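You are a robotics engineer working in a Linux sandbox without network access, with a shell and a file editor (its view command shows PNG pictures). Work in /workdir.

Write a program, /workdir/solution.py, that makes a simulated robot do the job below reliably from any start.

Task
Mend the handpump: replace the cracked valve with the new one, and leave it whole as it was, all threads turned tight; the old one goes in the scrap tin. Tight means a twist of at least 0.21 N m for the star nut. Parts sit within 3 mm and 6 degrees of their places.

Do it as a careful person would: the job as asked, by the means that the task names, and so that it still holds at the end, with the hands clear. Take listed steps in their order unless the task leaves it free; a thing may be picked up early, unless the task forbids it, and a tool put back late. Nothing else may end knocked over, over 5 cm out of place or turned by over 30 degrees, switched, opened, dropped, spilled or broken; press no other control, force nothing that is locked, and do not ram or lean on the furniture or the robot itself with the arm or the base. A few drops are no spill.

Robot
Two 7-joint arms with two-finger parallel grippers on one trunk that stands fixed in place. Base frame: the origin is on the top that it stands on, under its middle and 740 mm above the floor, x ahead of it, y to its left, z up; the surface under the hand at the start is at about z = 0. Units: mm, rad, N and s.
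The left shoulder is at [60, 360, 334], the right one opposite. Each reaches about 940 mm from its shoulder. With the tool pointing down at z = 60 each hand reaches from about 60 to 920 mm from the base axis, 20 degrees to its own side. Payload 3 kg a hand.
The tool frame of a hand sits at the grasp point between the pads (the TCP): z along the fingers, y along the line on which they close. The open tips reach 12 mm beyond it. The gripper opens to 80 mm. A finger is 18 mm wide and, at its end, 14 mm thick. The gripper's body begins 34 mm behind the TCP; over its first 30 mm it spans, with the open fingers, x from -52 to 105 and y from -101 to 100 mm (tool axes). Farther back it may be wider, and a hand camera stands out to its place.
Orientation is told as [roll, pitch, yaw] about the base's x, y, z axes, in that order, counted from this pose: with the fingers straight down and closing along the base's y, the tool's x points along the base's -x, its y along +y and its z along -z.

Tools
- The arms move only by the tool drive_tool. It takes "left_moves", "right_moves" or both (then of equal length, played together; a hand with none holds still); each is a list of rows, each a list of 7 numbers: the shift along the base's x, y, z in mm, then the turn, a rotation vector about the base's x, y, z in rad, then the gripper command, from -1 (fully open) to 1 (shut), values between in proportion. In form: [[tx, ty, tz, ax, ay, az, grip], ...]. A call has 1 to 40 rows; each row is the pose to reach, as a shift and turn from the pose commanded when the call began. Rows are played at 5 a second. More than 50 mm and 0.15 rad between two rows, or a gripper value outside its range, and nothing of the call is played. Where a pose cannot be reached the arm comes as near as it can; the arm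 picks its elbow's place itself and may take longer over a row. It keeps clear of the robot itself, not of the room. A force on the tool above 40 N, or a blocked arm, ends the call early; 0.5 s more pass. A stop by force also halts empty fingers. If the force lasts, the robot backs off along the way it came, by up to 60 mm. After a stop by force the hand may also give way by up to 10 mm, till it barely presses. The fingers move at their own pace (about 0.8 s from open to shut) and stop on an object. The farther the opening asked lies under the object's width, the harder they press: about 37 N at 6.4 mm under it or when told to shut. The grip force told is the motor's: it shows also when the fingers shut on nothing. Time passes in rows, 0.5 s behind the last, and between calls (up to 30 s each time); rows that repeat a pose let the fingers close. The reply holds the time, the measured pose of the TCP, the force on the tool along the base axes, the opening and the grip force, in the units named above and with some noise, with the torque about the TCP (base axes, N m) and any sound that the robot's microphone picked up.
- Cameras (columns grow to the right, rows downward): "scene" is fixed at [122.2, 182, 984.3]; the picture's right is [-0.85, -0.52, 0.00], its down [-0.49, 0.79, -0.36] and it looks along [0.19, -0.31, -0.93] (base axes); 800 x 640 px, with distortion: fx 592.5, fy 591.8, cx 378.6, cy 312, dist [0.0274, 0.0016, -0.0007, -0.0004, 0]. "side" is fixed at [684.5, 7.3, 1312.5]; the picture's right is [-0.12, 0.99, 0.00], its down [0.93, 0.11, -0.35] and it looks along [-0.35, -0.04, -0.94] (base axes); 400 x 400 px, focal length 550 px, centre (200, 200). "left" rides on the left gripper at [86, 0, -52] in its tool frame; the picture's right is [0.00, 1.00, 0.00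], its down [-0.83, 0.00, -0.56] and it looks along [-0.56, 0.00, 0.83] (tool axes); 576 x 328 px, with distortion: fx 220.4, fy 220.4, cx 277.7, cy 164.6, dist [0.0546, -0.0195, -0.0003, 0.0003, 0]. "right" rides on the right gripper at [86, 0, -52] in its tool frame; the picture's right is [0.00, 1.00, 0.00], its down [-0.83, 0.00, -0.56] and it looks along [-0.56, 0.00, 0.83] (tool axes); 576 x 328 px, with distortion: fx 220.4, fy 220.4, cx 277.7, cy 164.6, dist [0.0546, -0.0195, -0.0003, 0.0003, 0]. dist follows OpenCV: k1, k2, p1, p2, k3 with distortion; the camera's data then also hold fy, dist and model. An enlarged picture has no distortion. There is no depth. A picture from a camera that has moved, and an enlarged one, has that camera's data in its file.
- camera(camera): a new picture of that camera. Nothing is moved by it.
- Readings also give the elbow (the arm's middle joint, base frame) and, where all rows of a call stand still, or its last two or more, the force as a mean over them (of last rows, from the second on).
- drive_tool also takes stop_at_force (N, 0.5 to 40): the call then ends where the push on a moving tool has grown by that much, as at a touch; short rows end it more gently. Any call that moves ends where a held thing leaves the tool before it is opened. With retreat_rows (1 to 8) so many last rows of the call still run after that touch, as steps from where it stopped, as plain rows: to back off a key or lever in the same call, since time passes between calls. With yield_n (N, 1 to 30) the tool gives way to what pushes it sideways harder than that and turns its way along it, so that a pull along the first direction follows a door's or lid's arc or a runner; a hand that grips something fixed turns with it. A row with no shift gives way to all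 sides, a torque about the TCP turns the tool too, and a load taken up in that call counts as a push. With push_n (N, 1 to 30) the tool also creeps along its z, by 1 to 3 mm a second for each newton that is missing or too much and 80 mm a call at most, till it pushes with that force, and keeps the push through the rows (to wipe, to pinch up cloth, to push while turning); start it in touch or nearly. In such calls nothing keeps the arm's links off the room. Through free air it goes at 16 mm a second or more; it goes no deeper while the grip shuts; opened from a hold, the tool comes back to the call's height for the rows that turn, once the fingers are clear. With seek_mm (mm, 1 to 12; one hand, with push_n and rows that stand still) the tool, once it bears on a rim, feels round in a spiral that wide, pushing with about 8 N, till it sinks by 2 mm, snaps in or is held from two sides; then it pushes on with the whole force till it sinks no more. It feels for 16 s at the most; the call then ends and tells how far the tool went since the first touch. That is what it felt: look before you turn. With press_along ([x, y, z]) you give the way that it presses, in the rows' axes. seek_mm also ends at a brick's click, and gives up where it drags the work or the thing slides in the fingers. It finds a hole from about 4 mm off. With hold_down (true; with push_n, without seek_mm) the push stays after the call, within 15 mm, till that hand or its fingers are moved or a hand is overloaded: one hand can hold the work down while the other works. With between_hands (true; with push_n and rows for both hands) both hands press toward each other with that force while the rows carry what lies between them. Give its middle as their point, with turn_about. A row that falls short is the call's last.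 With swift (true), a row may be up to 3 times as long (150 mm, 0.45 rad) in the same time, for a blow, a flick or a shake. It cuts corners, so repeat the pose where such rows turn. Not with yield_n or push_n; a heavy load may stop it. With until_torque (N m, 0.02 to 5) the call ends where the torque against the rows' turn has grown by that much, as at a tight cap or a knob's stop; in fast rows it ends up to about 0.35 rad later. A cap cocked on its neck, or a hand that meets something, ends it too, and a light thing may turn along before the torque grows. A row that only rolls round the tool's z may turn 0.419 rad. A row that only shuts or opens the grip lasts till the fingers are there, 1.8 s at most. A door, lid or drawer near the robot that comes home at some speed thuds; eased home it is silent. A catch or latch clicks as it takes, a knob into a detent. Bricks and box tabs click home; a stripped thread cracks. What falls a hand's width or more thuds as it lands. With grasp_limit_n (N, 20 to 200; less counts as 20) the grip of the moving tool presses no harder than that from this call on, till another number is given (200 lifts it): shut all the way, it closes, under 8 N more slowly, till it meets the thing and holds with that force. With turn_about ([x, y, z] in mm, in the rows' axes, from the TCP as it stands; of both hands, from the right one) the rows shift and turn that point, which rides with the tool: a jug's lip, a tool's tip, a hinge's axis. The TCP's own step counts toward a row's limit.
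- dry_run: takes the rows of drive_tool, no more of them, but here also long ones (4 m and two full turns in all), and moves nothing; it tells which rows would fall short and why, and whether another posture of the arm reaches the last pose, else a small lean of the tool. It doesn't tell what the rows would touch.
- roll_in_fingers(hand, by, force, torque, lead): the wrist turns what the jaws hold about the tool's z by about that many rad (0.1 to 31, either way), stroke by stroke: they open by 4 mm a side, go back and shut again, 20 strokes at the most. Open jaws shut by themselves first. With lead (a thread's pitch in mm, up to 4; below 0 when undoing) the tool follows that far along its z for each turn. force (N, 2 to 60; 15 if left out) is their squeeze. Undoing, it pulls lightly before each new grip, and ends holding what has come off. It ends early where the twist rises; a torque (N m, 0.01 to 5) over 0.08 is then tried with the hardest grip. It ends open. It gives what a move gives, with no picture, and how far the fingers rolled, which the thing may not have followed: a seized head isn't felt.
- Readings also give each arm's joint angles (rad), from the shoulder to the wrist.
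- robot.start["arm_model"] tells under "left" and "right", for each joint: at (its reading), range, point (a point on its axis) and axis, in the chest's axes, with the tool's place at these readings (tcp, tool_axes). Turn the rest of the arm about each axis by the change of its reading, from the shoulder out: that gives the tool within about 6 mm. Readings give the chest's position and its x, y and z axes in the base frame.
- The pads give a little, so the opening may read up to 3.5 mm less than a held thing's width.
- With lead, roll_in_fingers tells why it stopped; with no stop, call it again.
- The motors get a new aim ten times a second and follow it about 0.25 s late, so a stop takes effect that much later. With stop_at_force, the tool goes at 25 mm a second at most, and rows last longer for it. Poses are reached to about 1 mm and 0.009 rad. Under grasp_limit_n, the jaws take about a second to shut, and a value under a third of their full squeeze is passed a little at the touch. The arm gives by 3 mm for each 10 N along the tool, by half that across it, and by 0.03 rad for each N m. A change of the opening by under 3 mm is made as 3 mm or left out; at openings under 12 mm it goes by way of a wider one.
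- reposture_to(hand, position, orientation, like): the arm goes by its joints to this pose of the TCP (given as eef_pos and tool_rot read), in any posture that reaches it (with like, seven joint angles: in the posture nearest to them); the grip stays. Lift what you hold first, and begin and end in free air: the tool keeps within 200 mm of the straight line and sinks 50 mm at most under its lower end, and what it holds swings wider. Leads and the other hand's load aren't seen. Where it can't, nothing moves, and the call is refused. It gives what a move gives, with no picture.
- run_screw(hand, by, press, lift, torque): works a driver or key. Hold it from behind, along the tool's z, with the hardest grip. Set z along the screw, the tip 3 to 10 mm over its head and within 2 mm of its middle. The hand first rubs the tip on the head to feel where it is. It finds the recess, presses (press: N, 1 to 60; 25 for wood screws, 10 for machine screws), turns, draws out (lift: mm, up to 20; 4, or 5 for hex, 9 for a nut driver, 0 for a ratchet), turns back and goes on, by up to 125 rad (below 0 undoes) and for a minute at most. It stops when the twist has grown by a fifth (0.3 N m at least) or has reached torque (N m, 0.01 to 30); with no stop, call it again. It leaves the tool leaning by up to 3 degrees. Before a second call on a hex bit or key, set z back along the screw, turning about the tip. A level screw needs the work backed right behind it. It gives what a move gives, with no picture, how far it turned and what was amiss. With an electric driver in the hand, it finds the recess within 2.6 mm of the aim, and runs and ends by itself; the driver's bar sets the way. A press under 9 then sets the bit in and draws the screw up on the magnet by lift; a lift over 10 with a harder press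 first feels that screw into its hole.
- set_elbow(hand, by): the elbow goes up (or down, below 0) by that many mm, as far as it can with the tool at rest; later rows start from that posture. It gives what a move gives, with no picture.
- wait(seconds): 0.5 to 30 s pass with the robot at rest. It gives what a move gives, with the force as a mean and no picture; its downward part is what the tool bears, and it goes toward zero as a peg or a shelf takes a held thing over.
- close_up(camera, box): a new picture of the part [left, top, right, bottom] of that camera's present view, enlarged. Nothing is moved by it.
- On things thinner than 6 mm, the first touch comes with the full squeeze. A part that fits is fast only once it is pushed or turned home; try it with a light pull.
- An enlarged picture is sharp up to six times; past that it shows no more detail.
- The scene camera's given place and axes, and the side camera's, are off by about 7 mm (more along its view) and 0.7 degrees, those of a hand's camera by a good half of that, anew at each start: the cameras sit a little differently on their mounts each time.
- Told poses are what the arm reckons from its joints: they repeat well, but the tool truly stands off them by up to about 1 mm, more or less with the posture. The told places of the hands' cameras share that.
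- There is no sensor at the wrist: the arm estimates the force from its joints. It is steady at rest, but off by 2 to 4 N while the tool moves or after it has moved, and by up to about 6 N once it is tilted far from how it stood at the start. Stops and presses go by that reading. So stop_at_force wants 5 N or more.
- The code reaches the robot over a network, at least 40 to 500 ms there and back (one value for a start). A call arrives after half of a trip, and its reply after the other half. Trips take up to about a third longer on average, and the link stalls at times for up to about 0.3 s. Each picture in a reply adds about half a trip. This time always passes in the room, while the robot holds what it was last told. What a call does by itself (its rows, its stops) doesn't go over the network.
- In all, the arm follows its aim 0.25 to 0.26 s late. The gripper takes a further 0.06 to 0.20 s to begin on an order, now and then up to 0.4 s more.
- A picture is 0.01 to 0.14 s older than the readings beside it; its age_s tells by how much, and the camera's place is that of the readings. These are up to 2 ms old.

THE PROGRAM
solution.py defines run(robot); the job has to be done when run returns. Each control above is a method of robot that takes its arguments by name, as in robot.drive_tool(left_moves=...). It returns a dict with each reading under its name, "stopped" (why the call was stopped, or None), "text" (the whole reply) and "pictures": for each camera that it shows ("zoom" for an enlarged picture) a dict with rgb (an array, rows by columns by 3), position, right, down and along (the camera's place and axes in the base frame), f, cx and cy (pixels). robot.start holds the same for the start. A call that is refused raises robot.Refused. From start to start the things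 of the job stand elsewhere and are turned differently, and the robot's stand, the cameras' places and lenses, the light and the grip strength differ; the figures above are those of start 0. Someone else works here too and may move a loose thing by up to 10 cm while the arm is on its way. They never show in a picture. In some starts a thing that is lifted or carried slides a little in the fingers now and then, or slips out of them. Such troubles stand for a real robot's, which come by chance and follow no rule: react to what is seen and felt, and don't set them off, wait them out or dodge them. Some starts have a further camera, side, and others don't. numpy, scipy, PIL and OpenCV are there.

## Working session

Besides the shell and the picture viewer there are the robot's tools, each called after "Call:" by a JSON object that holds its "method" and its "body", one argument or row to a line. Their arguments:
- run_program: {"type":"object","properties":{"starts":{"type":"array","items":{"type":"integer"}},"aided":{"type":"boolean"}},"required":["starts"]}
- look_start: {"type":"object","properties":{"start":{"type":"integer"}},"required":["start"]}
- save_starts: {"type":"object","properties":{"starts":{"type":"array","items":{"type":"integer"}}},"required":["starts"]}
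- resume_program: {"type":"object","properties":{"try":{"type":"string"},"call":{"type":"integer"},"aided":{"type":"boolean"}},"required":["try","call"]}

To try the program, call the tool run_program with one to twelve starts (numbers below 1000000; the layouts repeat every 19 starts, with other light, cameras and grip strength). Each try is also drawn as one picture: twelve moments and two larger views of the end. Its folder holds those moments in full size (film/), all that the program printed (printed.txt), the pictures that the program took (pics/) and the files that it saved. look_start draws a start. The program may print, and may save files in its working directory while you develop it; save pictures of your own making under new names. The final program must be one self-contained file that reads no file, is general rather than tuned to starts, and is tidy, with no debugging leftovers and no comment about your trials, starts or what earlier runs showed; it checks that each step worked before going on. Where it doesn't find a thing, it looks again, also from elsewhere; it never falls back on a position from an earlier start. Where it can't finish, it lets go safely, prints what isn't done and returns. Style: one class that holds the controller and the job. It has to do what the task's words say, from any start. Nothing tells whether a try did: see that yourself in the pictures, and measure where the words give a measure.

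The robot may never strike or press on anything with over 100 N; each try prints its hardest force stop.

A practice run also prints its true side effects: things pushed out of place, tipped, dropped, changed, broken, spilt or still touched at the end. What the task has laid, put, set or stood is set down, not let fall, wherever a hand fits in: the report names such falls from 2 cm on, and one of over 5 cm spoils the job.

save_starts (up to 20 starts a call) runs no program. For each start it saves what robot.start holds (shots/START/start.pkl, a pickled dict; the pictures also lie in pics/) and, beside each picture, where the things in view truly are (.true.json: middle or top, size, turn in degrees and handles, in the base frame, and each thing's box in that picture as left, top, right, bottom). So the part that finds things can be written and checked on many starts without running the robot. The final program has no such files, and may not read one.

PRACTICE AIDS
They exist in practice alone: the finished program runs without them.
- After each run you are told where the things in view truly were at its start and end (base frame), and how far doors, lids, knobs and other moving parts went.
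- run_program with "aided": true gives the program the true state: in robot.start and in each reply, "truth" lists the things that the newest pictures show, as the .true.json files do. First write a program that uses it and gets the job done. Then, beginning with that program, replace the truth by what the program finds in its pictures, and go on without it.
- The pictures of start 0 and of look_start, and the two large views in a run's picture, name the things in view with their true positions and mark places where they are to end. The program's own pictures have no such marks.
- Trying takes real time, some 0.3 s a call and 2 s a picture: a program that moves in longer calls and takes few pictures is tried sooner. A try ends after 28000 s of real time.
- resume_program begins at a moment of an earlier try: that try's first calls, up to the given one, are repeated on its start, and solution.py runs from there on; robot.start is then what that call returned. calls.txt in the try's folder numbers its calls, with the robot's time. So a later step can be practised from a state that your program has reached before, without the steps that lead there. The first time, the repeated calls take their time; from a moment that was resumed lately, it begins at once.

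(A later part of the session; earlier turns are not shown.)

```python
            mimics = [piece["colour"]]
            if other is BASE:
                mimics += [ORANGE] * (model is not SHAPES["new valve"] or piece["colour"] == ORANGE)
            elif other is SHAPES["leaflet"] or not piece["colour"]:
                mimics = range(1, 6)
            for colour in mimics:
                evidence[colour][cover] = np.minimum(evidence[colour][cover], 0)
    if model is SHAPES["leaflet"]:
        evidence[GREY] = np.maximum(evidence[GREY], evidence[GREEN])
    small["evidence"] = evidence
    return small


def overlap(model, at, view):
    """The evidence summed over the shape's outline in a weighed view, and that outline's area."""
    pieces = [(put(at, piece["points"]), piece["colour"]) for piece in model["solids"] if piece["colour"]]
    pieces.sort(key=lambda p: -np.sum((p[0].mean(0) - view["eye"][:3, 3]) ** 2))
    pixels = [project(view, points) for points, _ in pieces]
    size, every = view["evidence"].shape[:0:-1], np.vstack(pixels)
    low, high = np.clip(every.min(0), 0, size).astype(int), np.clip(every.max(0) + 2, 0, size).astype(int)
    if (high <= low).any():
        return 0.0, 0
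    label = np.zeros((high - low)[::-1], np.uint8)
    for outline, (_, colour) in zip(pixels, pieces):
        fill(label, outline - low, colour)
    window = view["evidence"][:, low[1]:high[1], low[0]:high[0]]
    return float(np.take_along_axis(window, label[None], 0).sum()), np.count_nonzero(label)


def peaks(model, views, height, count):
    """The places at that height where the views agree best on the shape's colours."""
    grid = np.mgrid[-40:660:5, -560:561:5, height:height + 1].reshape(3, 140, -1).transpose(1, 2, 0)
    colours = list({piece["colour"] for piece in model["solids"]})
    heat = sum(sample(view["evidence"][colours].max(0), project(view, grid)) for view in views)
    blur = model["size"] / 10
    heat = cv2.GaussianBlur(heat, (0, 0), blur) - cv2.GaussianBlur(heat, (0, 0), 2 * blur)
    top = (heat == cv2.dilate(heat, np.ones((9, 9)))) & (heat > 0.02)
    return list(grid[top][np.argsort(-heat[top])[:count]])


def attitudes(model, point, loose):
    """Frames of a shape with its middle at the point, in all the ways that it may stand or lie."""
    spins = 1 if loose and model is not BARREL else 12
    rots = [turn(a * 2 * np.pi / spins) for a in range(spins)]
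    if loose:
        rots += [turn(0, np.pi)] + [turn(rad(a), rad(t)) @ turn(rad(s)) for a in range(0, 360, 30)
                                    for t in (25, 55, 90, 140)[:3 if spins > 1 else 4]
                                    for s in range(0, 360, 60 if spins > 1 else 360)]
    return [frame(point - rot @ model["middle"], rot) for rot in rots]


def grounded(model, at, moves):
    """The frame raised out of the table; or set on it, if the moves keep its height."""
    height = lowest(model, at)
    return frame(at[:3, 3] - [0, 0, min(height, 0) if moves[:, 2].any() else height], at[:3, :3])


def climb(score, at, moves, pivot, tries, rng):
    """A random search with shrinking steps for the frame with the best score."""
    best, at = score(at)
    for size in np.geomspace(1, 0.06, tries):
        step = size * (rng.normal(size=len(moves)) * (rng.random(len(moves)) < 0.55)) @ moves
        value, trial = score(nudge(at, step, put(at, pivot)))
        if value > best:
            best, at = value, trial
    return best, at


def hidden(points, eye, things):
    covered = np.zeros(len(points), bool)
    for model, at in things:
        local, source = put(np.linalg.inv(at), points), put(np.linalg.inv(at), eye)
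        for piece in model["solids"]:
            normals, offsets = piece["planes"][:, :3], piece["planes"][:, 3] + 0.25
            a, b = local @ normals.T + offsets, normals @ source + offsets
            share = a / np.where(a == b, 1e-9, a - b)
            covered |= np.where(a > b, share, 0).max(1).clip(0) < np.where(a <= b, share, 1).min(1).clip(max=1)
    return covered


def edge_points(model, at, view, blockers):
    """Points (in the shape's frame) on its visible outlines and marks, and the normals in the picture."""
    curves = [piece["points"][cv2.convexHull(project(view, put(at, piece["points"])).astype(np.float32),
                                             returnPoints=False).ravel()] for piece in model["solids"]] + model["marks"]
    a, b = np.vstack(curves), np.vstack([np.roll(curve, -1, 0) for curve in curves])
    along = project(view, put(at, b)) - project(view, put(at, a))
    length = np.linalg.norm(along, axis=1).clip(1e-6, 1500)
    ends = np.cumsum(length)
    spots = np.arange(1, ends[-1], np.clip(ends[-1] / 300, 2, 8))
    k = np.searchsorted(ends, spots)
    points = b[k] + (a[k] - b[k]) * ((ends[k] - spots) / length[k])[:, None]
    normals = along[k, ::-1] * [-1, 1] / np.linalg.norm(along[k], axis=1, keepdims=True).clip(1e-6)
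    pixels = project(view, put(at, points))
    keep = ((pixels > 12) & (pixels < np.array(view["lab"].shape[1::-1]) - 12)).all(1)
    keep[keep] = ~hidden(put(at, points[keep]), view["eye"][:3, 3], [(model, at)] + blockers)
    return points[keep], normals[keep]


def nearest_edges(view, pixels, normals, reach):
    """How far along each normal the likeliest edge lies, and how clear it is (0 to 1)."""
    steps = np.arange(-int(reach) - 3, int(reach) + 4.0)
    lines = pixels[:, None] + steps[:, None] * normals[:, None]
    profile = sum(sample(view["lab"], lines + side * normals[:, None, ::-1] * [-1, 1]) for side in (-2, 0, 2)) / 3
    slope = np.linalg.norm((profile[:, 2:] - profile[:, :-2]) * [0.6, 1, 1], axis=2)
    before, here, after, steps = slope[:, :-2], slope[:, 1:-1], slope[:, 2:], steps[2:-2]
    strength = here * (here >= before) * (here >= after)
    best = np.arange(len(pixels)), (np.sqrt(strength) * np.exp(-0.5 * (steps / reach) ** 2)).argmax(1)
    bend = np.minimum(before[best] - 2 * here[best] + after[best], -1e-6)
    return steps[best[1]] + np.clip(0.5 * (before[best] - after[best]) / bend, -0.5, 0.5), np.clip(strength[best] / 6, 0, 1)


def fit_edges(place, count, reaches):
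    """Fits unknowns of unit spread to edges. place(x) lists (shape, frame, view, blockers).

    Returns the unknowns and the share of the outlines that lies on edges in the pictures.
    """
    x, share = np.zeros(count), 0.0
    for reach in reaches:
        found, limits, weights, hits = {}, [], [], []
        for k, (model, at, view, blockers) in enumerate(place(x)):
            points, normals = edge_points(model, at, view, blockers)
            if len(points) >= 8:
                pixels, scale = project(view, put(at, points)), scale_at(view, put(at, points).mean(0))
                error = 0.5 + 0.25 * scale
                shift, clear = nearest_edges(view, pixels, normals, max(2, reach * scale))
                found[k] = points, normals / error, pixels + normals * shift[:, None]
                weights.append(clear * min(1, 40 / len(points)))
                limits.append(np.full(len(points), max(1, 0.3 * reach * scale / error)))
                hits.append((np.abs(shift) < 1.6 * error) * np.minimum(1, 1.6 * clear))
        if not found:
            return x, 0.0
        weights, limits, share = np.concatenate(weights), np.concatenate(limits), np.concatenate(hits).mean()

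        def misses(unknowns):
            return np.concatenate([((project(view, put(at, found[k][0])) - found[k][2]) * found[k][1]).sum(1)
                                   for k, (_, at, view, _) in enumerate(place(unknowns)) if k in found])
        miss, step = misses(x), np.zeros(count)
        slope = np.stack([(misses(x + 0.01 * unit) - miss) / 0.01 for unit in np.eye(count)], 1)
        for k in range(6):
            weight = weights / (1 + ((miss + slope @ step) / (limits * max(1, 3 - k))) ** 2)
            step = -np.linalg.solve(slope.T @ (slope * weight[:, None]) + np.eye(count), slope.T @ (weight * miss) + x)
        x = x + step
    return x, share


def standing(shift, spin=0.0):
    """Moves of a thing that keeps its height and stays upright."""
    return np.diag([shift, shift, 0, 0, 0, spin])[[0, 1, 5]]


def tumbling(shift, spin):
    return np.diag([shift] * 3 + [spin] * 3)


# ---------------------------------------------------------------- the controller and the job

class Mender:
    def __init__(self, robot):
        self.robot, self.now = robot, robot.start
        self.rng = np.random.default_rng(0)
        self.where = {"robot": np.eye(4)}               # the frames of the things that stand
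        self.load = {}                                  # hand: (name, frame in the tool, width)
        self.mount = {hand: np.eye(4) for hand in SIDE}
        self.table_tone, self.overview = {}, []
        self.pose = {hand: np.zeros(5) for hand in SIDE}
        self.aim, self.opening = {}, {hand: self.gap(hand) for hand in SIDE}
        for hand in SIDE:
            self.take_reading(hand)

    # ------------------------------------------------------------ moving

    def gap(self, hand):
        return self.now[hand + "_finger_gap"]

    def tool(self, hand):
        return frame(self.now[hand + "_eef_pos"], Rotation.from_euler("xyz", self.now[hand + "_tool_rot"]).as_matrix() @ DOWN)

    def take_reading(self, hand):
        """Counts further moves from the measured pose."""
        at, yaw = self.tool(hand), self.pose[hand][3]
        yaw += wrap(np.arctan2(-at[0, 1], at[1, 1]) - yaw)
        self.aim[hand], self.pose[hand] = at, np.array([*at[:3, 3], yaw, np.arctan2(-at[2, 0], -at[2, 2])])

    def rows(self, hand, steps):
        aim = self.aim[hand]
        return [[*map(float, pose[:3] - aim[:3, 3]),
                 *map(float, Rotation.from_matrix(tool_frame(pose)[:3, :3] @ aim[:3, :3].T).as_rotvec()),
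                 float(np.clip(1 - gap / 40, -1, 1))] for pose, gap in steps]

    def play(self, hand, steps, **options):
        """Plays (pose, opening) steps; False if they were stopped. Raises if the load is lost."""
        while steps:
            count = 1
            while count < min(40, len(steps)) and abs(steps[count][0][3] - self.pose[hand][3]) < 2.6:
                count += 1
            self.now = self.robot.drive_tool(**{hand + "_moves": self.rows(hand, steps[:count])}, **options)
            (pose, self.opening[hand]), steps = steps[count - 1], steps[count:]
            self.aim[hand], self.pose[hand] = tool_frame(pose), pose.copy()
            stopped = self.now["stopped"]
            if stopped:
                self.take_reading(hand)
            if hand in self.load and (self.gap(hand) < self.load[hand][2] - 8 or "left the tool" in (stopped or "")):
                raise RuntimeError("the %s has left the fingers" % self.load.pop(hand)[0])
            if stopped:
                return False
        return True

    def move(self, hand, *poses, gap=None, step=40.0, rest=0, **options):
        path = trace([self.pose[hand], *poses], step, 0.135) + [poses[-1]] * rest
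        return self.play(hand, [(pose, self.opening[hand] if gap is None else gap) for pose in path], **options)

    def grip(self, hand, gap):
        self.play(hand, [(self.pose[hand], gap)] * 2)
        return self.gap(hand)

    def touch_down(self, hand, pose):
        """Lowers the load until it bears; returns how far above the pose that is."""
        if self.move(hand, pose + 5 * UP, step=4, stop_at_force=12):
            self.move(hand, pose - 12 * UP, step=1.3, stop_at_force=8)
        self.take_reading(hand)
        return self.pose[hand][2] - pose[2]

    # ------------------------------------------------------------ planning

    def things(self, *skip):
        return [(SHAPES[name], at) for name, at in self.where.items() if name not in skip]

    def room(self, poses, points, things=None):
        """The least distance of points that ride with the tool from the things and the table."""
        points = np.vstack([put(tool_frame(pose), points) for pose in poses])
        return min(points[:, 2].min(), distance(points, self.things() if things is None else things))

    def strain(self, hand, pose):
        """How awkward a pose is for the arm; infinite where it is out of the question."""
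        back = turn(pose[3], pose[4])[:, 2]
        reach = pose[:3] + 207 * back - [60, 360 * SIDE[hand], 334]
        span = np.linalg.norm(reach)
        twist = abs(pose[3] - np.arctan2(reach[1], reach[0]) + SIDE[hand] * np.pi / 4)
        if not 225 < span < 800 or twist > 2.5:
            return np.inf
        inward = -back[:2] @ reach[:2] / np.linalg.norm(reach[:2])
        return (max(0, 410 - span) / 30 + max(0, span - 600) / 100 + 2 * max(0, twist - 1.3) + 0.2 * twist
                + 2 * abs(pose[4]) + 8 * max(0, inward - 0.15))

    def crowding(self, pose, gap, things):
        """How tightly the hand sits among the things at a pose and above it; infinite if it touches."""
        poses = [pose + rise * UP for rise in (0, 20, 40)]
        room = self.room(poses, PALM, things)
        if room < 4 or self.room(poses, finger_points(gap), things) < 1.5:
            return np.inf
        return max(0, 25 - room) / 5

    def dry_run(self, hand, poses):
        steps = [(pose, self.opening[hand]) for pose in trace([self.pose[hand], *poses], 400, 1.5)]
        return self.robot.dry_run(**{hand + "_moves": self.rows(hand, steps)})["text"]

    def route(self, hand, goal, then=()):
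        """Corners of a clear way to the goal, from where the arm can go on to the further poses."""
        start, points = self.pose[hand], [PALM, finger_points(self.gap(hand))]
        if hand in self.load:
            points.append(put(self.load[hand][1], SKINS[self.load[hand][0]]))
        points = np.vstack(points)
        ends = min(self.room([start], points), self.room([goal], points)) - 1.5
        top, ways, refusals = max(start[2], goal[2]), [[goal]], 0
        for z in [top] + [z for z in (90, 130, 180, 240, 300, 360) if z > top + 20]:
            a, b = start + UP * (z - start[2]), goal + UP * (z - goal[2])
            ways += [[a, b, goal]] + [[a, np.array([x, *via[1:]]), b, goal] for x in (270, 360) for via in ((a + b) / 2, b, a)]
        for need in sorted({min(ends, 20), min(ends, 6)}, reverse=True):
            for way in list(ways):
                path = trace([start, *way], 20, 0.15)
                if all(self.room(path[k:k + 3], points) >= need for k in range(0, len(path), 3)):
                    verdict = self.dry_run(hand, way + list(then))
                    if "every row is in reach" in verdict:
                        return way
                    ways, refusals = [other for other in ways if other is not way], refusals + 1
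                    if refusals >= 5 or "no clear posture" in verdict:
                        return None
        return None

    def travel(self, hand, goal, way=None):
        way = way or self.route(hand, goal)
        if way is None:
            raise RuntimeError("the %s hand has no clear way" % hand)
        if not self.move(hand, *way, step=25 if hand in self.load else 40):
            raise RuntimeError("the %s hand was stopped on its way" % hand)
        if np.linalg.norm(self.tool(hand)[:3, 3] - goal[:3]) > 1.5:
            self.take_reading(hand)
            self.move(hand, goal, step=15)
            if np.linalg.norm(self.tool(hand)[:3, 3] - goal[:3]) > 5:
                self.take_reading(hand)
                raise RuntimeError("the %s hand fell short" % hand)

    def go(self, hand, goal):
        """Travels to the goal if there is a way to it."""
        if np.abs((self.pose[hand] - goal) * [1, 1, 1, 100, 100]).max() < 3:
            return True
        way = self.route(hand, goal)
        if way:
            self.travel(hand, goal, way)
        return bool(way)

    def stand_by(self, hand):
        for x, y, yaw in ((440, 500, 60), (480, 460, 30), (500, 400, 45)):
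            if self.go(hand, np.array([x, y * SIDE[hand], 330, -SIDE[hand] * rad(yaw), 0])):
                return

    def make_way_for(self, hand):
        self.stand_by("left" if hand == "right" else "right")

    # ------------------------------------------------------------ seeing

    def view(self, hand, point=None, radius=0.0):
        """A picture of a hand's camera: whole, or enlarged about a point (None if that is out of view)."""
        if point is None:
            self.now = self.robot.camera(camera=hand)
            picture = self.now["pictures"][hand]
            matrix = np.array([[picture["f"], 0, picture["cx"]], [0, picture.get("fy", picture["f"]), picture["cy"]], [0, 0, 1]])
            plain = matrix.copy()
            plain[1, 1] = picture["f"]
            maps = cv2.initUndistortRectifyMap(matrix, np.array(picture.get("dist", np.zeros(5)), float), None, plain,
                                               picture["rgb"].shape[1::-1], cv2.CV_32FC1)
            rgb = cv2.remap(picture["rgb"], *maps, cv2.INTER_LINEAR, borderMode=cv2.BORDER_REPLICATE)
        else:
            whole = next(view for view in self.overview if view["hand"] == hand)
            whole = dict(whole, eye=self.tool(hand) @ np.linalg.inv(whole["tool"]) @ whole["told"] @ self.mount[hand])
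            pixel, size = project(whole, point), np.array(whole["lab"].shape[1::-1])
            if (pixel < 0).any() or (pixel > size).any():
                return None
            half = np.clip(radius * scale_at(whole, point), 28, size[1] / 2 - 4) * size / size[1]
            pixel = np.clip(pixel, half, size - half)
            self.now = self.robot.close_up(camera=hand, box=[int(k) for k in (*(pixel - half), *(pixel + half))])
            picture = self.now["pictures"]["zoom"]
            rgb = picture["rgb"]
        told = frame(picture["position"], np.array([picture[axis] for axis in ("right", "down", "along")], float).T)
        logs = np.log(cv2.GaussianBlur(rgb.astype(np.float32), (0, 0), 0.8) + 4)
        tone = np.dstack([logs[..., 0] - logs[..., 1], logs[..., 2] - logs[..., 1], logs[..., 1]])
        if hand not in self.table_tone:
            self.table_tone[hand] = np.median(tone[15:150, 200:380].reshape(-1, 3), axis=0)
        return {"hand": hand, "told": told, "eye": told @ self.mount[hand], "f": picture["f"],
                "centre": np.array([picture["cx"], picture["cy"]]), "tone": tone - self.table_tone[hand],
                "lab": cv2.GaussianBlur(cv2.cvtColor(rgb.astype(np.float32) / 255, cv2.COLOR_RGB2Lab), (0, 0), 0.8),
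                "tool": self.tool(hand), "fingers": fingers(self.gap(hand))}

    def close_views(self, hand, name, at):
        view = self.view(hand, middle(SHAPES[name], at), SHAPES[name]["size"] * 1.15 + 14)
        return [view] if view else []

    def calibrate(self, hand, views, pump=None):
        """Finds how a camera sits on its hand, from the pads and from the pump; returns the pump's frame."""
        spread, moves = np.array([3, 3, 7, 0.005, 0.005, 0.005]), standing(4, 0.03)

        def unpack(x, mount):
            return nudge(mount, x[:6] * spread, np.zeros(3)), pump is not None and nudge(pump, x[6:] @ moves, pump[:3, 3])

        def place(x, mount):
            mount, at = unpack(x, mount)
            items = []
            for view in views:
                view, grip = dict(view, eye=view["told"] @ mount), view["fingers"]
                items.append((dict(grip, solids=grip["solids"][:2]), view["tool"], view, []))
                if pump is not None:
                    items.append((SHAPES["pump"], at, view, [(grip, view["tool"])] + self.things("base", "robot", *LOOSE)))
            return items
        starts = [self.mount[hand]] if pump is not None else [frame([0, 0, z]) for z in (-12, -4, 4, 12)]
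        fits = [(fit_edges(lambda x: place(x, mount), 9, (5, 4, 3, 2, 1.5, 1, 1)), mount) for mount in starts]
        (x, share), mount = max(fits, key=lambda fit: fit[0][1])
        if share < 0.35:
            raise RuntimeError("the %s camera's pictures do not fit the pads and the pump" % hand)
        self.mount[hand], at = unpack(x, mount)
        for view in views + [view for view in self.overview if view["hand"] == hand]:
            view["eye"] = view["told"] @ self.mount[hand]
        return at

    def match(self, name, views, seeds, moves, keep=1, tries=120, pivot=None, settle=False):
        """The best few frames of a thing by colour: (evidence, share of the outline that agrees, frame)."""
        model, point = SHAPES[name], middle(SHAPES[name], seeds[0])
        views = [weigh(view, model, self.things(name), max(1, scale_at(view, point) * model["size"] / 36)) for view in views]
        areas = [(scale_at(view, point) * model["size"]) ** 2 for view in views]

        def score(at):
            at = grounded(model, at, moves) if settle else at
            return sum(overlap(model, at, view)[0] / area for view, area in zip(views, areas)), at
        pivot = model["middle"] if pivot is None else pivot
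        ranked = sorted(map(score, seeds), key=lambda pair: -pair[0])
        ranked = [climb(score, at, moves, pivot, tries // 3, self.rng) for _, at in ranked[:4 * keep]]
        ranked = [climb(score, at, moves / 2, pivot, tries, self.rng) for _, at in sorted(ranked, key=lambda pair: -pair[0])[:keep]]
        return sorted([(value, max(total / max(area, 1) for total, area in [overlap(model, at, view) for view in views]), at)
                       for value, at in ranked], key=lambda item: -item[0])

    def refine(self, name, views, at, moves, pivot=None):
        """The frame of a thing by its edges, and the share of them that the pictures bear out."""
        model = SHAPES[name]
        pivot, others = put(at, model["middle"] if pivot is None else pivot), self.things(name)
        x, share = fit_edges(lambda x: [(model, nudge(at, x @ moves, pivot), view, others + [(view["fingers"], view["tool"])])
                                        for view in views], len(moves), (3, 2, 1.5, 1, 1))
        return nudge(at, x @ moves, pivot), share

    def levelled(self, name, at):
        """The frame stood quite upright, and on the table, where it is so within the pictures' error."""
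        model = SHAPES[name]
        if slant(at) * model["size"] < 2.5:
            at = frame(middle(model, at) - turn(heading(at)) @ model["middle"], turn(heading(at)))
            at[2, 3] *= at[2, 3] > 2.5
        return at

    def confirm(self, name, views):
        """Looks for a thing close to its known place and notes where it is; False if it is not there."""
        at, size = self.where[name], SHAPES[name]["size"]
        if not views:
            return False
        on_table = slant(at) < 1e-3 and at[2, 3] == 0
        spin = 2 / size * (name in ("barrel", "tin"))
        _, agree, at = self.match(name, views, [at], standing(4, spin) if on_table else tumbling(1.5, 1 / size))[0]
        at, share = self.refine(name, views, at, standing(3, spin) if on_table else tumbling(2, 1.5 / size))
        if agree < (-0.3 if name == "tin" else 0.2) or share < 0.4:
            return False
        self.where[name] = self.levelled(name, at)
        return True

    def rough_place(self, name, views):
        """Where whole pictures show a thing, or None."""
        model, loose = SHAPES[name], name in LOOSE
        weighed = [weigh(view, model, self.things(name), 1) for view in views]
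        points = [point for rise in (0, 50)[:1 + loose] for point in peaks(model, weighed, int(model["middle"][2]) + rise, 3)]
        moves = tumbling(model["size"] / 5, 0.25) if loose else standing(model["size"] / 4, 0.2)
        found = [self.match(name, views, attitudes(model, point, loose)[::1 + 2 * (name == "barrel")], moves, settle=True)[0]
                 for point in points]
        found = [item for item in found if item[1] > (0.0 if name == "tin" else 0.2)]
        return max(found, key=lambda item: item[0])[2] if found else None

    def exact_place(self, name, views, rough):
        """The frame of a thing from enlarged pictures, and the share of its edges that they bear out."""
        model, size = SHAPES[name], SHAPES[name]["size"]
        if name not in LOOSE:
            return self.refine(name, views, self.match(name, views, [rough], standing(5, 0.06))[0][2], standing(4, 0.05))
        seeds = attitudes(model, middle(model, rough), True)
        found = self.match(name, views, [rough] + seeds, tumbling(size / 7, 0.2), keep=4, tries=240, settle=True)
        flat = [at for at in seeds if abs(at[2, 2]) > 0.99]
        for group in ([at for at in flat if at[2, 2] > 0], [at for at in flat if at[2, 2] < 0]):
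            found += self.match(name, views, group, np.diag([1, 1, 1, 0, 0, 1.5 / size]) * size / 7, settle=True)
        fits = [(*self.refine(name, views, at, tumbling(3, 2 / size)), value) for value, _, at in found]
        best = max(value for *_, value in fits)
        at, share, _ = max(fits, key=lambda fit: fit[1] + fit[2] / max(best, 1e-6) + 0.04 * (slant(fit[0]) < 0.1))
        return self.levelled(name, at), share

    def lookouts(self):
        """Moves the free hands from one pair of high poses to the next, and gives each pair's pictures."""
        for x, y, yaw in ((380, 300, 90), (330, 210, 40), (420, 400, 20), (420, 230, 130)):
            hands = [hand for hand in SIDE if hand not in self.load
                     and self.go(hand, np.array([x, y * SIDE[hand], 345, -SIDE[hand] * rad(yaw), 0]))]
            if hands:
                yield [self.view(hand) for hand in hands]

    def find(self, *names):
        """Looks for things all over the table, from further places till each is well seen."""
        wanted, whole, close = list(names), [], {name: [] for name in names}
        for views in self.lookouts():
            whole += views
            for name in list(wanted):
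                rough = self.rough_place(name, whole)
                if rough is None:
                    continue
                if name != "leaflet":
                    close[name] += [view for hand in (view["hand"] for view in views) for view in self.close_views(hand, name, rough)]
                    clear = [view for view in close[name] if self.shows(view, name, rough)]
                    if len(clear) < (1 if self.is_plainly_standing(name, rough) else 2):
                        continue
                    rough, share = self.exact_place(name, clear, rough)
                    if share < 0.35:
                        continue
                self.where[name] = rough
                wanted.remove(name)
            if not wanted:
                return
        raise RuntimeError("the %s cannot be found" % " and the ".join(wanted))

    def shows(self, view, name, at):
        """Whether a good part of a thing is within the view and not behind others."""
        points = put(at, SHAPES[name]["points"][::3])
        pixels = project(view, points)
        inside = ((pixels > 0) & (pixels < view["lab"].shape[1::-1])).all(1)
        return np.mean(inside & ~hidden(points, view["eye"][:3, 3], self.things(name) + [(view["fingers"], view["tool"])])) > 0.4

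    def is_plainly_standing(self, name, at):
        return name not in LOOSE

    def survey(self):
        """Raises the hands, learns how their cameras sit, and finds the things of the job."""
        for hand in SIDE:
            self.move(hand, self.pose[hand] + UP * max(0, 345 - self.pose[hand][2]), gap=80)
        self.overview = next(self.lookouts())
        for view in self.overview:
            self.calibrate(view["hand"], [view])
        self.find("pump", "leaflet")
        self.note_pump(self.where.pop("pump"), SIDE)
        self.find("tin", "new valve")

    def note_pump(self, at, nuts):
        self.where["base"] = at
        for name in ["barrel"] + [hand + " nut" for hand in nuts]:
            self.where[name] = self.home(name)

    def home(self, name):
        """A part's place in the whole pump."""
        if name.endswith("nut"):
            return self.where["base"] @ frame([0, STUD_Y * SIDE[name.split()[0]], NUT_Z])
        return self.where["base"] @ frame([0, 0, BARREL_Z if name == "barrel" else SEAT_Z])

    def check_load(self, hand, swung=0.0):
        """Measures how the held part sits in the fingers, where it may have slid or swung."""
        name, held, width = self.load[hand]
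        tool, size = tool_frame(self.pose[hand]), SHAPES[name]["size"]
        at, pad = tool @ held, put(tool, PAD)
        views = self.close_views(hand, name, at) or [self.view(hand)]
        pivot, (ahead, across, up), none = put(np.linalg.inv(at), pad), turn(self.pose[hand][3]).T, np.zeros(3)
        moves = np.array([[*3 * up, *none], [*none, *0.06 * across], [*none, *0.04 * at[:3, 2] * (name == "barrel")]])
        seeds = [nudge(at, np.array([*-slide * up, *angle * across]), pad)
                 for slide in (0, 5, 10) for angle in np.linspace(0, swung, 1 + int(abs(swung) / 0.15))]
        moves = np.vstack([moves, [*0.6 * ahead, *none], [*0.5 * across, *none], [*none, *0.01 * ahead]])
        fits = [self.refine(name, views, start, moves, pivot)
                for start in (at, self.match(name, views, seeds, moves[:3], pivot=pivot)[0][2])]
        at, share = fits[int(fits[1][1] > fits[0][1] + 0.03)]
        if share > 0.3:
            self.load[hand] = name, np.linalg.inv(tool) @ at, width

    # ------------------------------------------------------------ picking and placing

    def is_bare(self, points):
        """Whether the first pictures show nothing but table at the points."""
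        tones = [sample(view["tone"], project(view, points[None]), 9)[0] for view in self.overview]
        return np.any([(np.abs(tone) < [0.1, 0.12, 0.9]).all(1) for tone in tones], axis=0).mean() > 0.95

    def elbow_room(self, name, at):
        """How far a part that stands there is from the other things, less what it needs."""
        points = put(at, SKINS[name][::3])
        least = distance(points, self.things(name)) - 40
        need = 185 if name == "barrel" else 115
        for other in ("base", "tin", "new valve", "old valve", "barrel"):
            if other != name and other in self.where:
                least = min(least, np.linalg.norm(at[:2, 3] - self.where[other][:2, 3]) - max(need, 150 * (other == "barrel")))
        return least

    def spots(self, name, start):
        """Free places on the table for a part, each with a cost for the way there from the start."""
        found, model = [], SHAPES[name]
        low = self.things(name, "base", "barrel", "robot")
        for x, y in itertools.product(range(150, 511, 20), range(-440, 441, 20)):
            at = frame([x, y, 0], turn(heading(self.where["base"])))
            if self.elbow_room(name, at) > 0 and self.is_bare(np.vstack([
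                    ring(share * (model["size"] + 25), 0, x, y, 12) for share in (0.3, 0.65, 1)])):
                line = np.linspace([*start[:2], 12], [x, y, 12], 10)[2:]
                feet = (line[:, None] + put(frame([0, 0, 0], at[:3, :3]), model["solids"][0]["points"][::4] * [1, 1, 0])).reshape(-1, 3)
                found.append((np.hypot(x - start[0], y - start[1]) / 100 + 2.5 * (distance(feet, low) < 12), at))
        return sorted(found, key=lambda item: item[0])

    def target(self, name, goal):
        if goal == "tin":
            return self.where["tin"] @ frame([0, 0, TIN_FLOOR])
        return self.home(name) @ frame([0, 0, THREAD * name.endswith("nut")])

    def has_arrived(self, name, goal):
        at = self.where[name]
        if goal == "aside":
            return slant(at) < 0.05 and at[2, 3] < 3 and self.elbow_room(name, at) > -20
        off = np.linalg.inv(self.where["tin"] if goal == "tin" else self.home(name)) @ at
        if goal == "tin":
            return (np.abs(middle(SHAPES[name], off)) < [40, 25, 24]).all()
        return np.linalg.norm(off[:3, 3]) < 2.6 and slant(off) < 0.07 and (name != "barrel" or abs(heading(off)) < 0.07)

    def swing(self, hand):
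        """The yaws between which a hand turns its nut, clockwise end first."""
        inner = heading(self.where["base"]) - SIDE[hand] * rad(91)
        return sorted([inner, inner - SIDE[hand] * STROKE])

    def placings(self, hand, name, held, width, goal, spots):
        """Yields (cost, the part's frame, the hand's pose) for putting a held part down, best first."""
        model, options = SHAPES[name], []
        upright = holding_pose(model, held, np.zeros(3), 0)[4]
        tilts = [upright]
        if goal == "tin":
            tilts.append(wrap(upright + np.pi))
        elif goal == "aside":
            tilts += [tilt for tilt in rad([-62, -52, -43, 33, 42]) if 0 < tilt / (upright or 1) < 1 and abs(upright) > 0.6]
        for tilt in (tilt for tilt in tilts if abs(tilt) < 1.3):
            spin = heading(tool_frame([0, 0, 0, 0, tilt]) @ held)
            for cost, at in spots if goal == "aside" else [(0, self.target(name, goal))]:
                yaws = -SIDE[hand] * rad(np.arange(-150, 256, 30 if goal == "aside" else 15))
                if name == "barrel":
                    yaws = heading(at) - spin + np.array([-1, 0, 1]) * 2 * np.pi
                    yaws = np.append(yaws, heading(at) - spin + np.array([-1, 1]) * np.pi) if goal == "aside" else yaws
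                elif name.endswith("nut") and goal == "pump":
                    yaws = self.swing(hand)[1:] * (name.startswith(hand) and abs(tilt - NUT_TILT) < 0.2)
                for yaw in yaws:
                    pose = holding_pose(model, held, at[:3, 3], yaw, tilt)
                    options.append((cost + self.strain(hand, pose) + 6 * abs(tilt - upright) * (goal == "aside"), at, pose))
        options = sorted((option for option in options if option[0] < np.inf), key=lambda option: option[0])[:60]
        options = [(cost + self.crowding(pose, width + 12, self.things(name)), at, pose) for cost, at, pose in options]
        return sorted((option for option in options if option[0] < np.inf), key=lambda option: option[0])

    def grasps(self, name, goal):
        """Ways to take a part from which it can be put at the goal: (hand, pose, width), best first."""
        at, model, options, sequels = self.where[name], SHAPES[name], [], {}
        axis, things = at[:3, 2], self.things()
        spots = self.spots(name, at[:3, 3])[:40] if goal == "aside" else None
        first = heading(at) if slant(at) < 0.1 else np.arctan2(axis[1], axis[0])
        tilts = rad([0, 12.5, 25] if slant(at) < 0.1 else [-55, -45, -30, -15, 0, 15, 25, 35, 45])
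        for hand, (rank, (height, width)), step, tilt in itertools.product(SIDE, enumerate(model["grips"]), range(-24, 25), tilts):
            pose = pad_pose(put(at, [0, 0, height]), first + step * np.pi / 12, tilt)
            skew = abs(axis @ turn(pose[3])[:, 1])
            if skew < 0.38 and self.strain(hand, pose) < np.inf:
                askew = abs(np.sin(pose[3] - heading(at))) if name == "barrel" and slant(at) < 0.1 else 0
                options.append((self.strain(hand, pose) + 15 * skew + 8 * askew + 1.5 * rank, hand, pose, height, width))
        found = []
        for cost, hand, pose, height, width in sorted(options, key=lambda option: option[0]):
            cost += self.crowding(pose, min(80, width + 22), things)
            if cost < np.inf:
                held = self.gripped(pose, at, height)
                key = (hand, height, *held[:3, 0 if name == "barrel" else 2].round(1), *held[:3, 2].round(1))
                if key not in sequels:
                    sequels[key] = min([np.inf] + [option[0] for option in self.placings(hand, name, held, width, goal, spots)])
                if sequels[key] < np.inf:
                    found.append((cost + sequels[key], hand, pose, height, width))
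            if len(found) >= 90:
                break
        return [option[1:] for option in sorted(found, key=lambda option: option[0])]

    @staticmethod
    def gripped(pose, at, height):
        """A part's frame in the tool once the jaws have centred and squared it."""
        held = np.linalg.inv(tool_frame(pose)) @ at
        point, axis = put(held, [0, 0, height]), held[:3, 2]
        return nudge(held, np.array([0, -point[1], 0, *np.cross(axis, axis * [1, 0, 1])]), point)

    def pick(self, name, goal):
        """Takes a part and lifts it, after two looks at it; returns without it if it is not where it was."""
        at, above, way = self.where[name], 70 if name == "barrel" else 110, None
        for plan in dict.fromkeys((goal, "aside")):
            for hand, pose, height, width in self.grasps(name, plan):
                self.make_way_for(hand)
                way = self.route(hand, pose + above * UP, [pose])
                if way:
                    break
            if way:
                break
        else:
            raise RuntimeError("no hand can take the " + name)
        self.travel(hand, pose + above * UP, way)
        views = []
        for rise in (above, 40):
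            self.move(hand, pose + rise * UP, gap=min(80, width + 22), step=20, rest=1)
            views += self.close_views(hand, name, self.where[name])
            if not self.confirm(name, views):
                self.move(hand, pose + above * UP)
                del self.where[name]
                return
            new = self.where[name]
            shift = put(new, [0, 0, height]) - put(at, [0, 0, height])
            if np.linalg.norm(shift) > 8 or new[:3, 2] @ at[:3, 2] < 0.98:
                return
            spin = wrap(heading(new) - heading(at)) if name == "barrel" and slant(at) < 0.1 else 0
            pose, at = pose + [*shift, spin, 0], new
        if not self.move(hand, pose + 35 * UP, pose, step=5, rest=1, stop_at_force=15):
            del self.where[name]
            raise RuntimeError("the hand met something on its way down to the " + name)
        del self.where[name]
        if abs(self.grip(hand, 0) - width + 1) > (4 if slant(at) < 0.1 else 9):
            raise RuntimeError("the jaws did not shut on the " + name)
        self.load[hand] = name, self.gripped(pose, at, height), width
        rise = 38 if slant(at) < 0.1 else 30 + 0.9 * SHAPES[name]["size"]
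        if not self.move(hand, pose + rise * UP, step=6, rest=2):
            del self.load[hand]
            raise RuntimeError("the %s does not lift" % name)
        lean = pose[4] - holding_pose(SHAPES[name], self.load[hand][1], np.zeros(3), 0)[4]
        self.check_load(hand, lean if name == "barrel" else 0)

    def place(self, hand, goal):
        """Carries the held part to the goal, or aside if it cannot go there as it is held, and sets it down."""
        name, held, width = self.load[hand]
        model, way = SHAPES[name], None
        for goal in dict.fromkeys((goal, "aside")):
            spots = self.spots(name, self.pose[hand]) if goal == "aside" else None
            above = {"aside": 20, "tin": 60, "pump": 36 if name == "barrel" else 26}[goal]
            options = self.placings(hand, name, held, width, goal, spots)
            for _, at, pose in sorted(options, key=lambda option: option[0] + 0.4 * abs(option[2][3] - self.pose[hand][3])):
                way = self.route(hand, pose + above * UP, [pose])
                if way:
                    break
            if way:
                break
        else:
            raise RuntimeError("there is no way to put down the " + name)
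        self.travel(hand, pose + above * UP, way)
        if goal == "tin":
            if not self.confirm("tin", [self.view(hand)]):
                del self.where["tin"]
                return
            at = self.target(name, goal)
            if np.linalg.norm(at[:2, 3] - pose[:2]) > 25:
                return
        for attempt in range(3):
            pose = self.line_up(hand, at, pose, above, goal == "pump")
            high = self.touch_down(hand, pose)
            if goal == "pump" and high > 2.8 and attempt:
                high = self.feel_in(hand, pose)
            if high < (2.8 if goal == "pump" else 9 + model["size"] / 5):
                break
            self.move(hand, pose + above * UP, step=8)
        else:
            self.refusals[name] = True
            raise RuntimeError("the %s does not go down into its place" % name)
        if name.endswith("nut") and goal == "pump":
            self.catch_thread(hand)
        else:
            self.let_go(hand)

    def line_up(self, hand, at, pose, above, exact):
        """Looks at the load and brings it right over its place; returns the pose that sets it down."""
        for _ in range(3):
            before = holding_pose(SHAPES[self.load[hand][0]], self.load[hand][1], at[:3, 3], 0)[4]
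            self.check_load(hand)
            name, held, _ = self.load[hand]
            change = wrap(holding_pose(SHAPES[name], held, at[:3, 3], 0)[4] - before)
            tilt, yaw = pose[4] + change, pose[3]
            if name == "barrel" and exact:
                yaw += wrap(heading(at) - heading(tool_frame([0, 0, 0, yaw, tilt]) @ held))
            pose = holding_pose(SHAPES[name], held, at[:3, 3], yaw, tilt)
            moved = np.abs((pose + above * UP - self.pose[hand]) * [1, 1, 0.3, 60, 60]).max()
            self.move(hand, pose + above * UP, step=8, rest=1)
            if moved < 2 or not exact:
                break
        return pose

    def feel_in(self, hand, pose):
        """Feels round for the hole with a part that bears on a rim; returns its height above the pose."""
        self.play(hand, [(self.pose[hand], 0)] * 2, push_n=8, seek_mm=4, press_along=[0, 0, -1])
        self.take_reading(hand)
        return self.pose[hand][2] - pose[2]

    def let_go(self, hand):
        """Opens the hand, draws it off, and looks whether the part stands as it was put."""
        name, held, width = self.load.pop(hand)
        at = tool_frame(self.pose[hand]) @ held
        self.grip(hand, min(80, width + (23 if name == "barrel" else 12)))
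        self.where[name], views = self.levelled(name, at), []
        for rise in (45, 50):
            self.move(hand, self.pose[hand] + rise * UP, step=15, rest=1)
            views += self.close_views(hand, name, at)
        if not self.confirm(name, views):
            del self.where[name]

    def recover(self):
        """Opens and raises each hand that holds nothing and is low."""
        for hand in SIDE:
            if hand not in self.load and self.pose[hand][2] < 300:
                self.grip(hand, min(80, max(self.gap(hand) + 12, 45)))
                for _ in range(3):
                    if self.room([self.pose[hand] + 40 * UP], PALM) > 3:
                        self.move(hand, self.pose[hand] + 40 * UP, step=10)

    def bring(self, name, goal):
        """Gets a part aside, into the tin or onto the pump, whatever becomes of it on the way."""
        self.refusals = {}
        for _ in range(16):
            hand = next((hand for hand, load in self.load.items() if load[0] == name), None)
            try:
                missing = [other for other in ("tin", name)[:1 if hand else 2] if other not in self.where]
                if missing:
                    self.find(*missing)
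                elif hand:
                    self.place(hand, "aside" if self.refusals.pop(name, False) else goal)
                elif name in self.threaded or self.has_arrived(name, goal):
                    return
                else:
                    self.pick(name, goal)
            except RuntimeError as trouble:
                print("Trouble: %s." % trouble)
                self.recover()
        raise RuntimeError("the %s could not be put in its place" % name)

    # ------------------------------------------------------------ the nuts

    def nut_pose(self, hand, rise, yaw):
        """The pose that holds a nut that stands so far up its stud."""
        return pad_pose(put(self.home(hand + " nut"), [0, 0, NUT["grips"][0][0] + rise]), yaw, NUT_TILT)

    def stroke(self, hand, rise, start, end, squeeze=0):
        """Steps that let go of the nut at the end yaw, swing back, take it and turn it to there."""
        arc = [self.nut_pose(hand, rise, yaw) for yaw in np.linspace(start, end, 4)]
        return [(pose, 39) for pose in arc[::-1] + arc[:1]] + [(pose, squeeze) for pose in arc + arc[-1:]]

    def work(self, hand, steps):
        """Plays strokes. After a stop it lets go and returns gently to their last pose."""
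        if self.play(hand, steps, swift=True):
            return True
        self.grip(hand, 42)
        self.move(hand, steps[-1][0], step=5)
        return False

    def is_fast(self, hand):
        """Whether the held nut resists a light pull."""
        pose = self.pose[hand]
        self.move(hand, pose + 2.8 * UP, rest=2)
        fast = self.tool(hand)[2, 3] - pose[2] < 1.7 or self.now[hand + "_wrist_force"][2] < -4.5
        if fast:
            self.move(hand, pose)
        return fast

    def sight_nut(self, hand):
        """Comes down to above a nut, with looks at the pump that fix its place and the camera's."""
        name, (clockwise, anticlockwise) = hand + " nut", self.swing(hand)
        views = [view for view in self.overview if view["hand"] == hand]
        over = self.nut_pose(hand, 160, (clockwise + anticlockwise) / 2)
        self.grip(hand, 60)
        for pose in (over + [0, 0, 0, SIDE[hand] * 0.8, -NUT_TILT], over + [0, 0, 0, -SIDE[hand] * 0.5, -NUT_TILT], over - 115 * UP):
            if self.go(hand, pose):
                self.move(hand, pose)
                views += [self.view(hand)] + [view for view in [self.view(hand, middle(NUT, self.home(name)), 45)] if view]
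                self.note_pump(self.calibrate(hand, views, self.where["base"]), self.threaded_hands())

    def threaded_hands(self):
        return [name.split()[0] for name in self.threaded]

    def undo(self, hand):
        """Turns a nut off its stud and ends holding it."""
        name, (clockwise, anticlockwise) = hand + " nut", self.swing(hand)
        self.make_way_for(hand)
        self.sight_nut(hand)
        self.travel(hand, self.nut_pose(hand, 40, (clockwise + anticlockwise) / 2))
        if not self.move(hand, self.nut_pose(hand, 25, clockwise), self.nut_pose(hand, 0, clockwise), gap=46, step=5, stop_at_force=15):
            raise RuntimeError("the hand met something on its way down to the " + name)
        if abs(self.grip(hand, 0) - 30) > 3:
            raise RuntimeError("the jaws did not shut on the " + name)
        self.move(hand, *[self.nut_pose(hand, 0, yaw) for yaw in np.linspace(clockwise, anticlockwise, 7)[1:]])
        done = 1
        while self.gap(hand) > 35 or self.is_fast(hand):
            if done > 2 * STROKES:
                raise RuntimeError("the %s does not come off" % name)
            count = int(np.clip(STROKES - 2 - done, 1, 4))
            self.work(hand, [step for k in range(done + 1, done + count + 1)
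                             for step in self.stroke(hand, THREAD * min(1, k / STROKES), clockwise, anticlockwise)])
            done += count
        self.threaded.remove(name)
        del self.where[name]
        pose = self.nut_pose(hand, THREAD, anticlockwise)
        self.load[hand] = name, np.linalg.inv(tool_frame(pose)) @ self.target(name, "pump"), 31
        self.move(hand, pose + 14 * UP, step=4)
        self.move(hand, self.nut_pose(hand, 38, (clockwise + anticlockwise) / 2) + [0, 18 * SIDE[hand], 0, 0, 0], step=15)

    def catch_thread(self, hand):
        """Turns the nut that bears on its stud, under a light push, till it resists a pull."""
        name, (clockwise, anticlockwise) = self.load.pop(hand)[0], self.swing(hand)
        centre = self.home(name)[:3, 3]
        pose = self.pose[hand] - 1.5 * UP
        arc = [np.array([*(centre + turn(angle) @ (pose[:3] - centre)), pose[3] + angle, pose[4]]) for angle in np.linspace(0, -STROKE, 7)]
        self.move(hand, *arc, arc[-1] + 1.5 * UP)
        for _ in range(10):
            if self.gap(hand) < 35 and self.is_fast(hand):
                self.threaded.add(name)
                self.where[name] = self.target(name, "pump")
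                return
            self.move(hand, self.nut_pose(hand, THREAD, clockwise), step=2)
            steps = self.stroke(hand, THREAD, anticlockwise, clockwise)
            self.work(hand, steps[:6] + [(pose - 1.5 * UP, gap) for pose, gap in steps[5:]] + steps[-1:])
            if self.gap(hand) < 25:
                raise RuntimeError("the %s has fallen off its stud" % name)
        self.load[hand] = name, np.linalg.inv(tool_frame(self.pose[hand])) @ self.target(name, "pump"), 31
        self.refusals[name] = True
        self.move(hand, self.pose[hand] + 20 * UP, step=4)
        raise RuntimeError("the %s does not catch its thread" % name)

    def twist(self, hand):
        return -float(self.tool(hand)[:3, 2] @ self.now[hand + "_wrist_torque"]) / np.cos(NUT_TILT)

    def tighten(self, hand):
        """Runs a started nut down with a light grip, then turns it by small steps till it is tight."""
        name, (clockwise, anticlockwise) = hand + " nut", self.swing(hand)
        self.grip(hand, 39)
        self.move(hand, self.nut_pose(hand, THREAD, clockwise), step=3)
        for done in range(1, STROKES - 4, 4):
            self.work(hand, [step for k in range(done + 1, done + 5)
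                             for step in self.stroke(hand, THREAD * (1 - k / STROKES), anticlockwise, clockwise, 27)])
        for _ in range(24):
            self.work(hand, self.stroke(hand, 0, anticlockwise, clockwise)[:5])
            for yaw in np.linspace(anticlockwise, clockwise, 4)[1:]:
                self.grip(hand, 0)
                self.move(hand, self.nut_pose(hand, 0, yaw), rest=1)
                held = self.twist(hand)
                self.grip(hand, 39)
                if held - self.twist(hand) > TIGHT:
                    return self.leave_nut(hand)
        raise RuntimeError("the %s does not come tight" % name)

    def leave_nut(self, hand):
        """Draws the hand off a tight nut and looks whether that is down on the flange."""
        name, yaw = hand + " nut", np.mean(self.swing(hand))
        self.grip(hand, 46)
        self.move(hand, self.nut_pose(hand, 0, yaw), self.nut_pose(hand, 40, yaw), step=12, rest=1)
        self.where[name] = self.home(name)
        views, lift = self.close_views(hand, name, self.where[name]), np.eye(6)[2:3] * 3
        at, share = self.refine(name, views, self.match(name, views, [self.where[name]], lift)[0][2], lift)
        if share > 0.4 and at[2, 3] > NUT_Z + 2:
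            raise RuntimeError("the %s is tight before it is down" % name)

    # ------------------------------------------------------------ the job

    def steps(self):
        yield "finding the things", self.survey
        for hand in SIDE:
            yield "undoing the %s nut" % hand, lambda hand=hand: self.undo(hand)
            yield "laying the %s nut aside" % hand, lambda hand=hand: self.bring(hand + " nut", "aside")
        yield "lifting off the barrel", lambda: self.bring("barrel", "aside")
        yield "putting the cracked valve in the tin", self.scrap_valve
        yield "seating the new valve", lambda: self.bring("new valve", "pump")
        yield "putting the barrel back", lambda: self.bring("barrel", "pump")
        for hand in SIDE:
            yield "starting the %s nut" % hand, lambda hand=hand: self.bring(hand + " nut", "pump")
            yield "tightening the %s nut" % hand, lambda hand=hand: self.tighten(hand)

    def scrap_valve(self):
        self.where["old valve"] = self.home("old valve")
        self.bring("old valve", "tin")

    def mend(self):
        self.threaded = {hand + " nut" for hand in SIDE}
        steps = list(self.steps())
        try:
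            while steps:
                steps[0][1]()
                print("Done: %s." % steps.pop(0)[0])
        except (RuntimeError, self.robot.Refused) as trouble:
            print("Stopped: %s. Not done: %s." % (trouble, "; ".join(text for text, _ in steps)))
        self.clear_away()

    def clear_away(self):
        """Sets down what is still held and takes the hands out of the way."""
        for action in [lambda hand=hand: self.place(hand, "aside") for hand in self.load] + [self.recover] * bool(self.load) + [
                lambda hand=hand: self.stand_by(hand) for hand in SIDE]:
            try:
                action()
            except (RuntimeError, self.robot.Refused) as trouble:
                print("While clearing away: %s." % trouble)


def run(robot):
    Mender(robot).mend()
```

```text
New file created successfully at /workdir/dev/core.py
```

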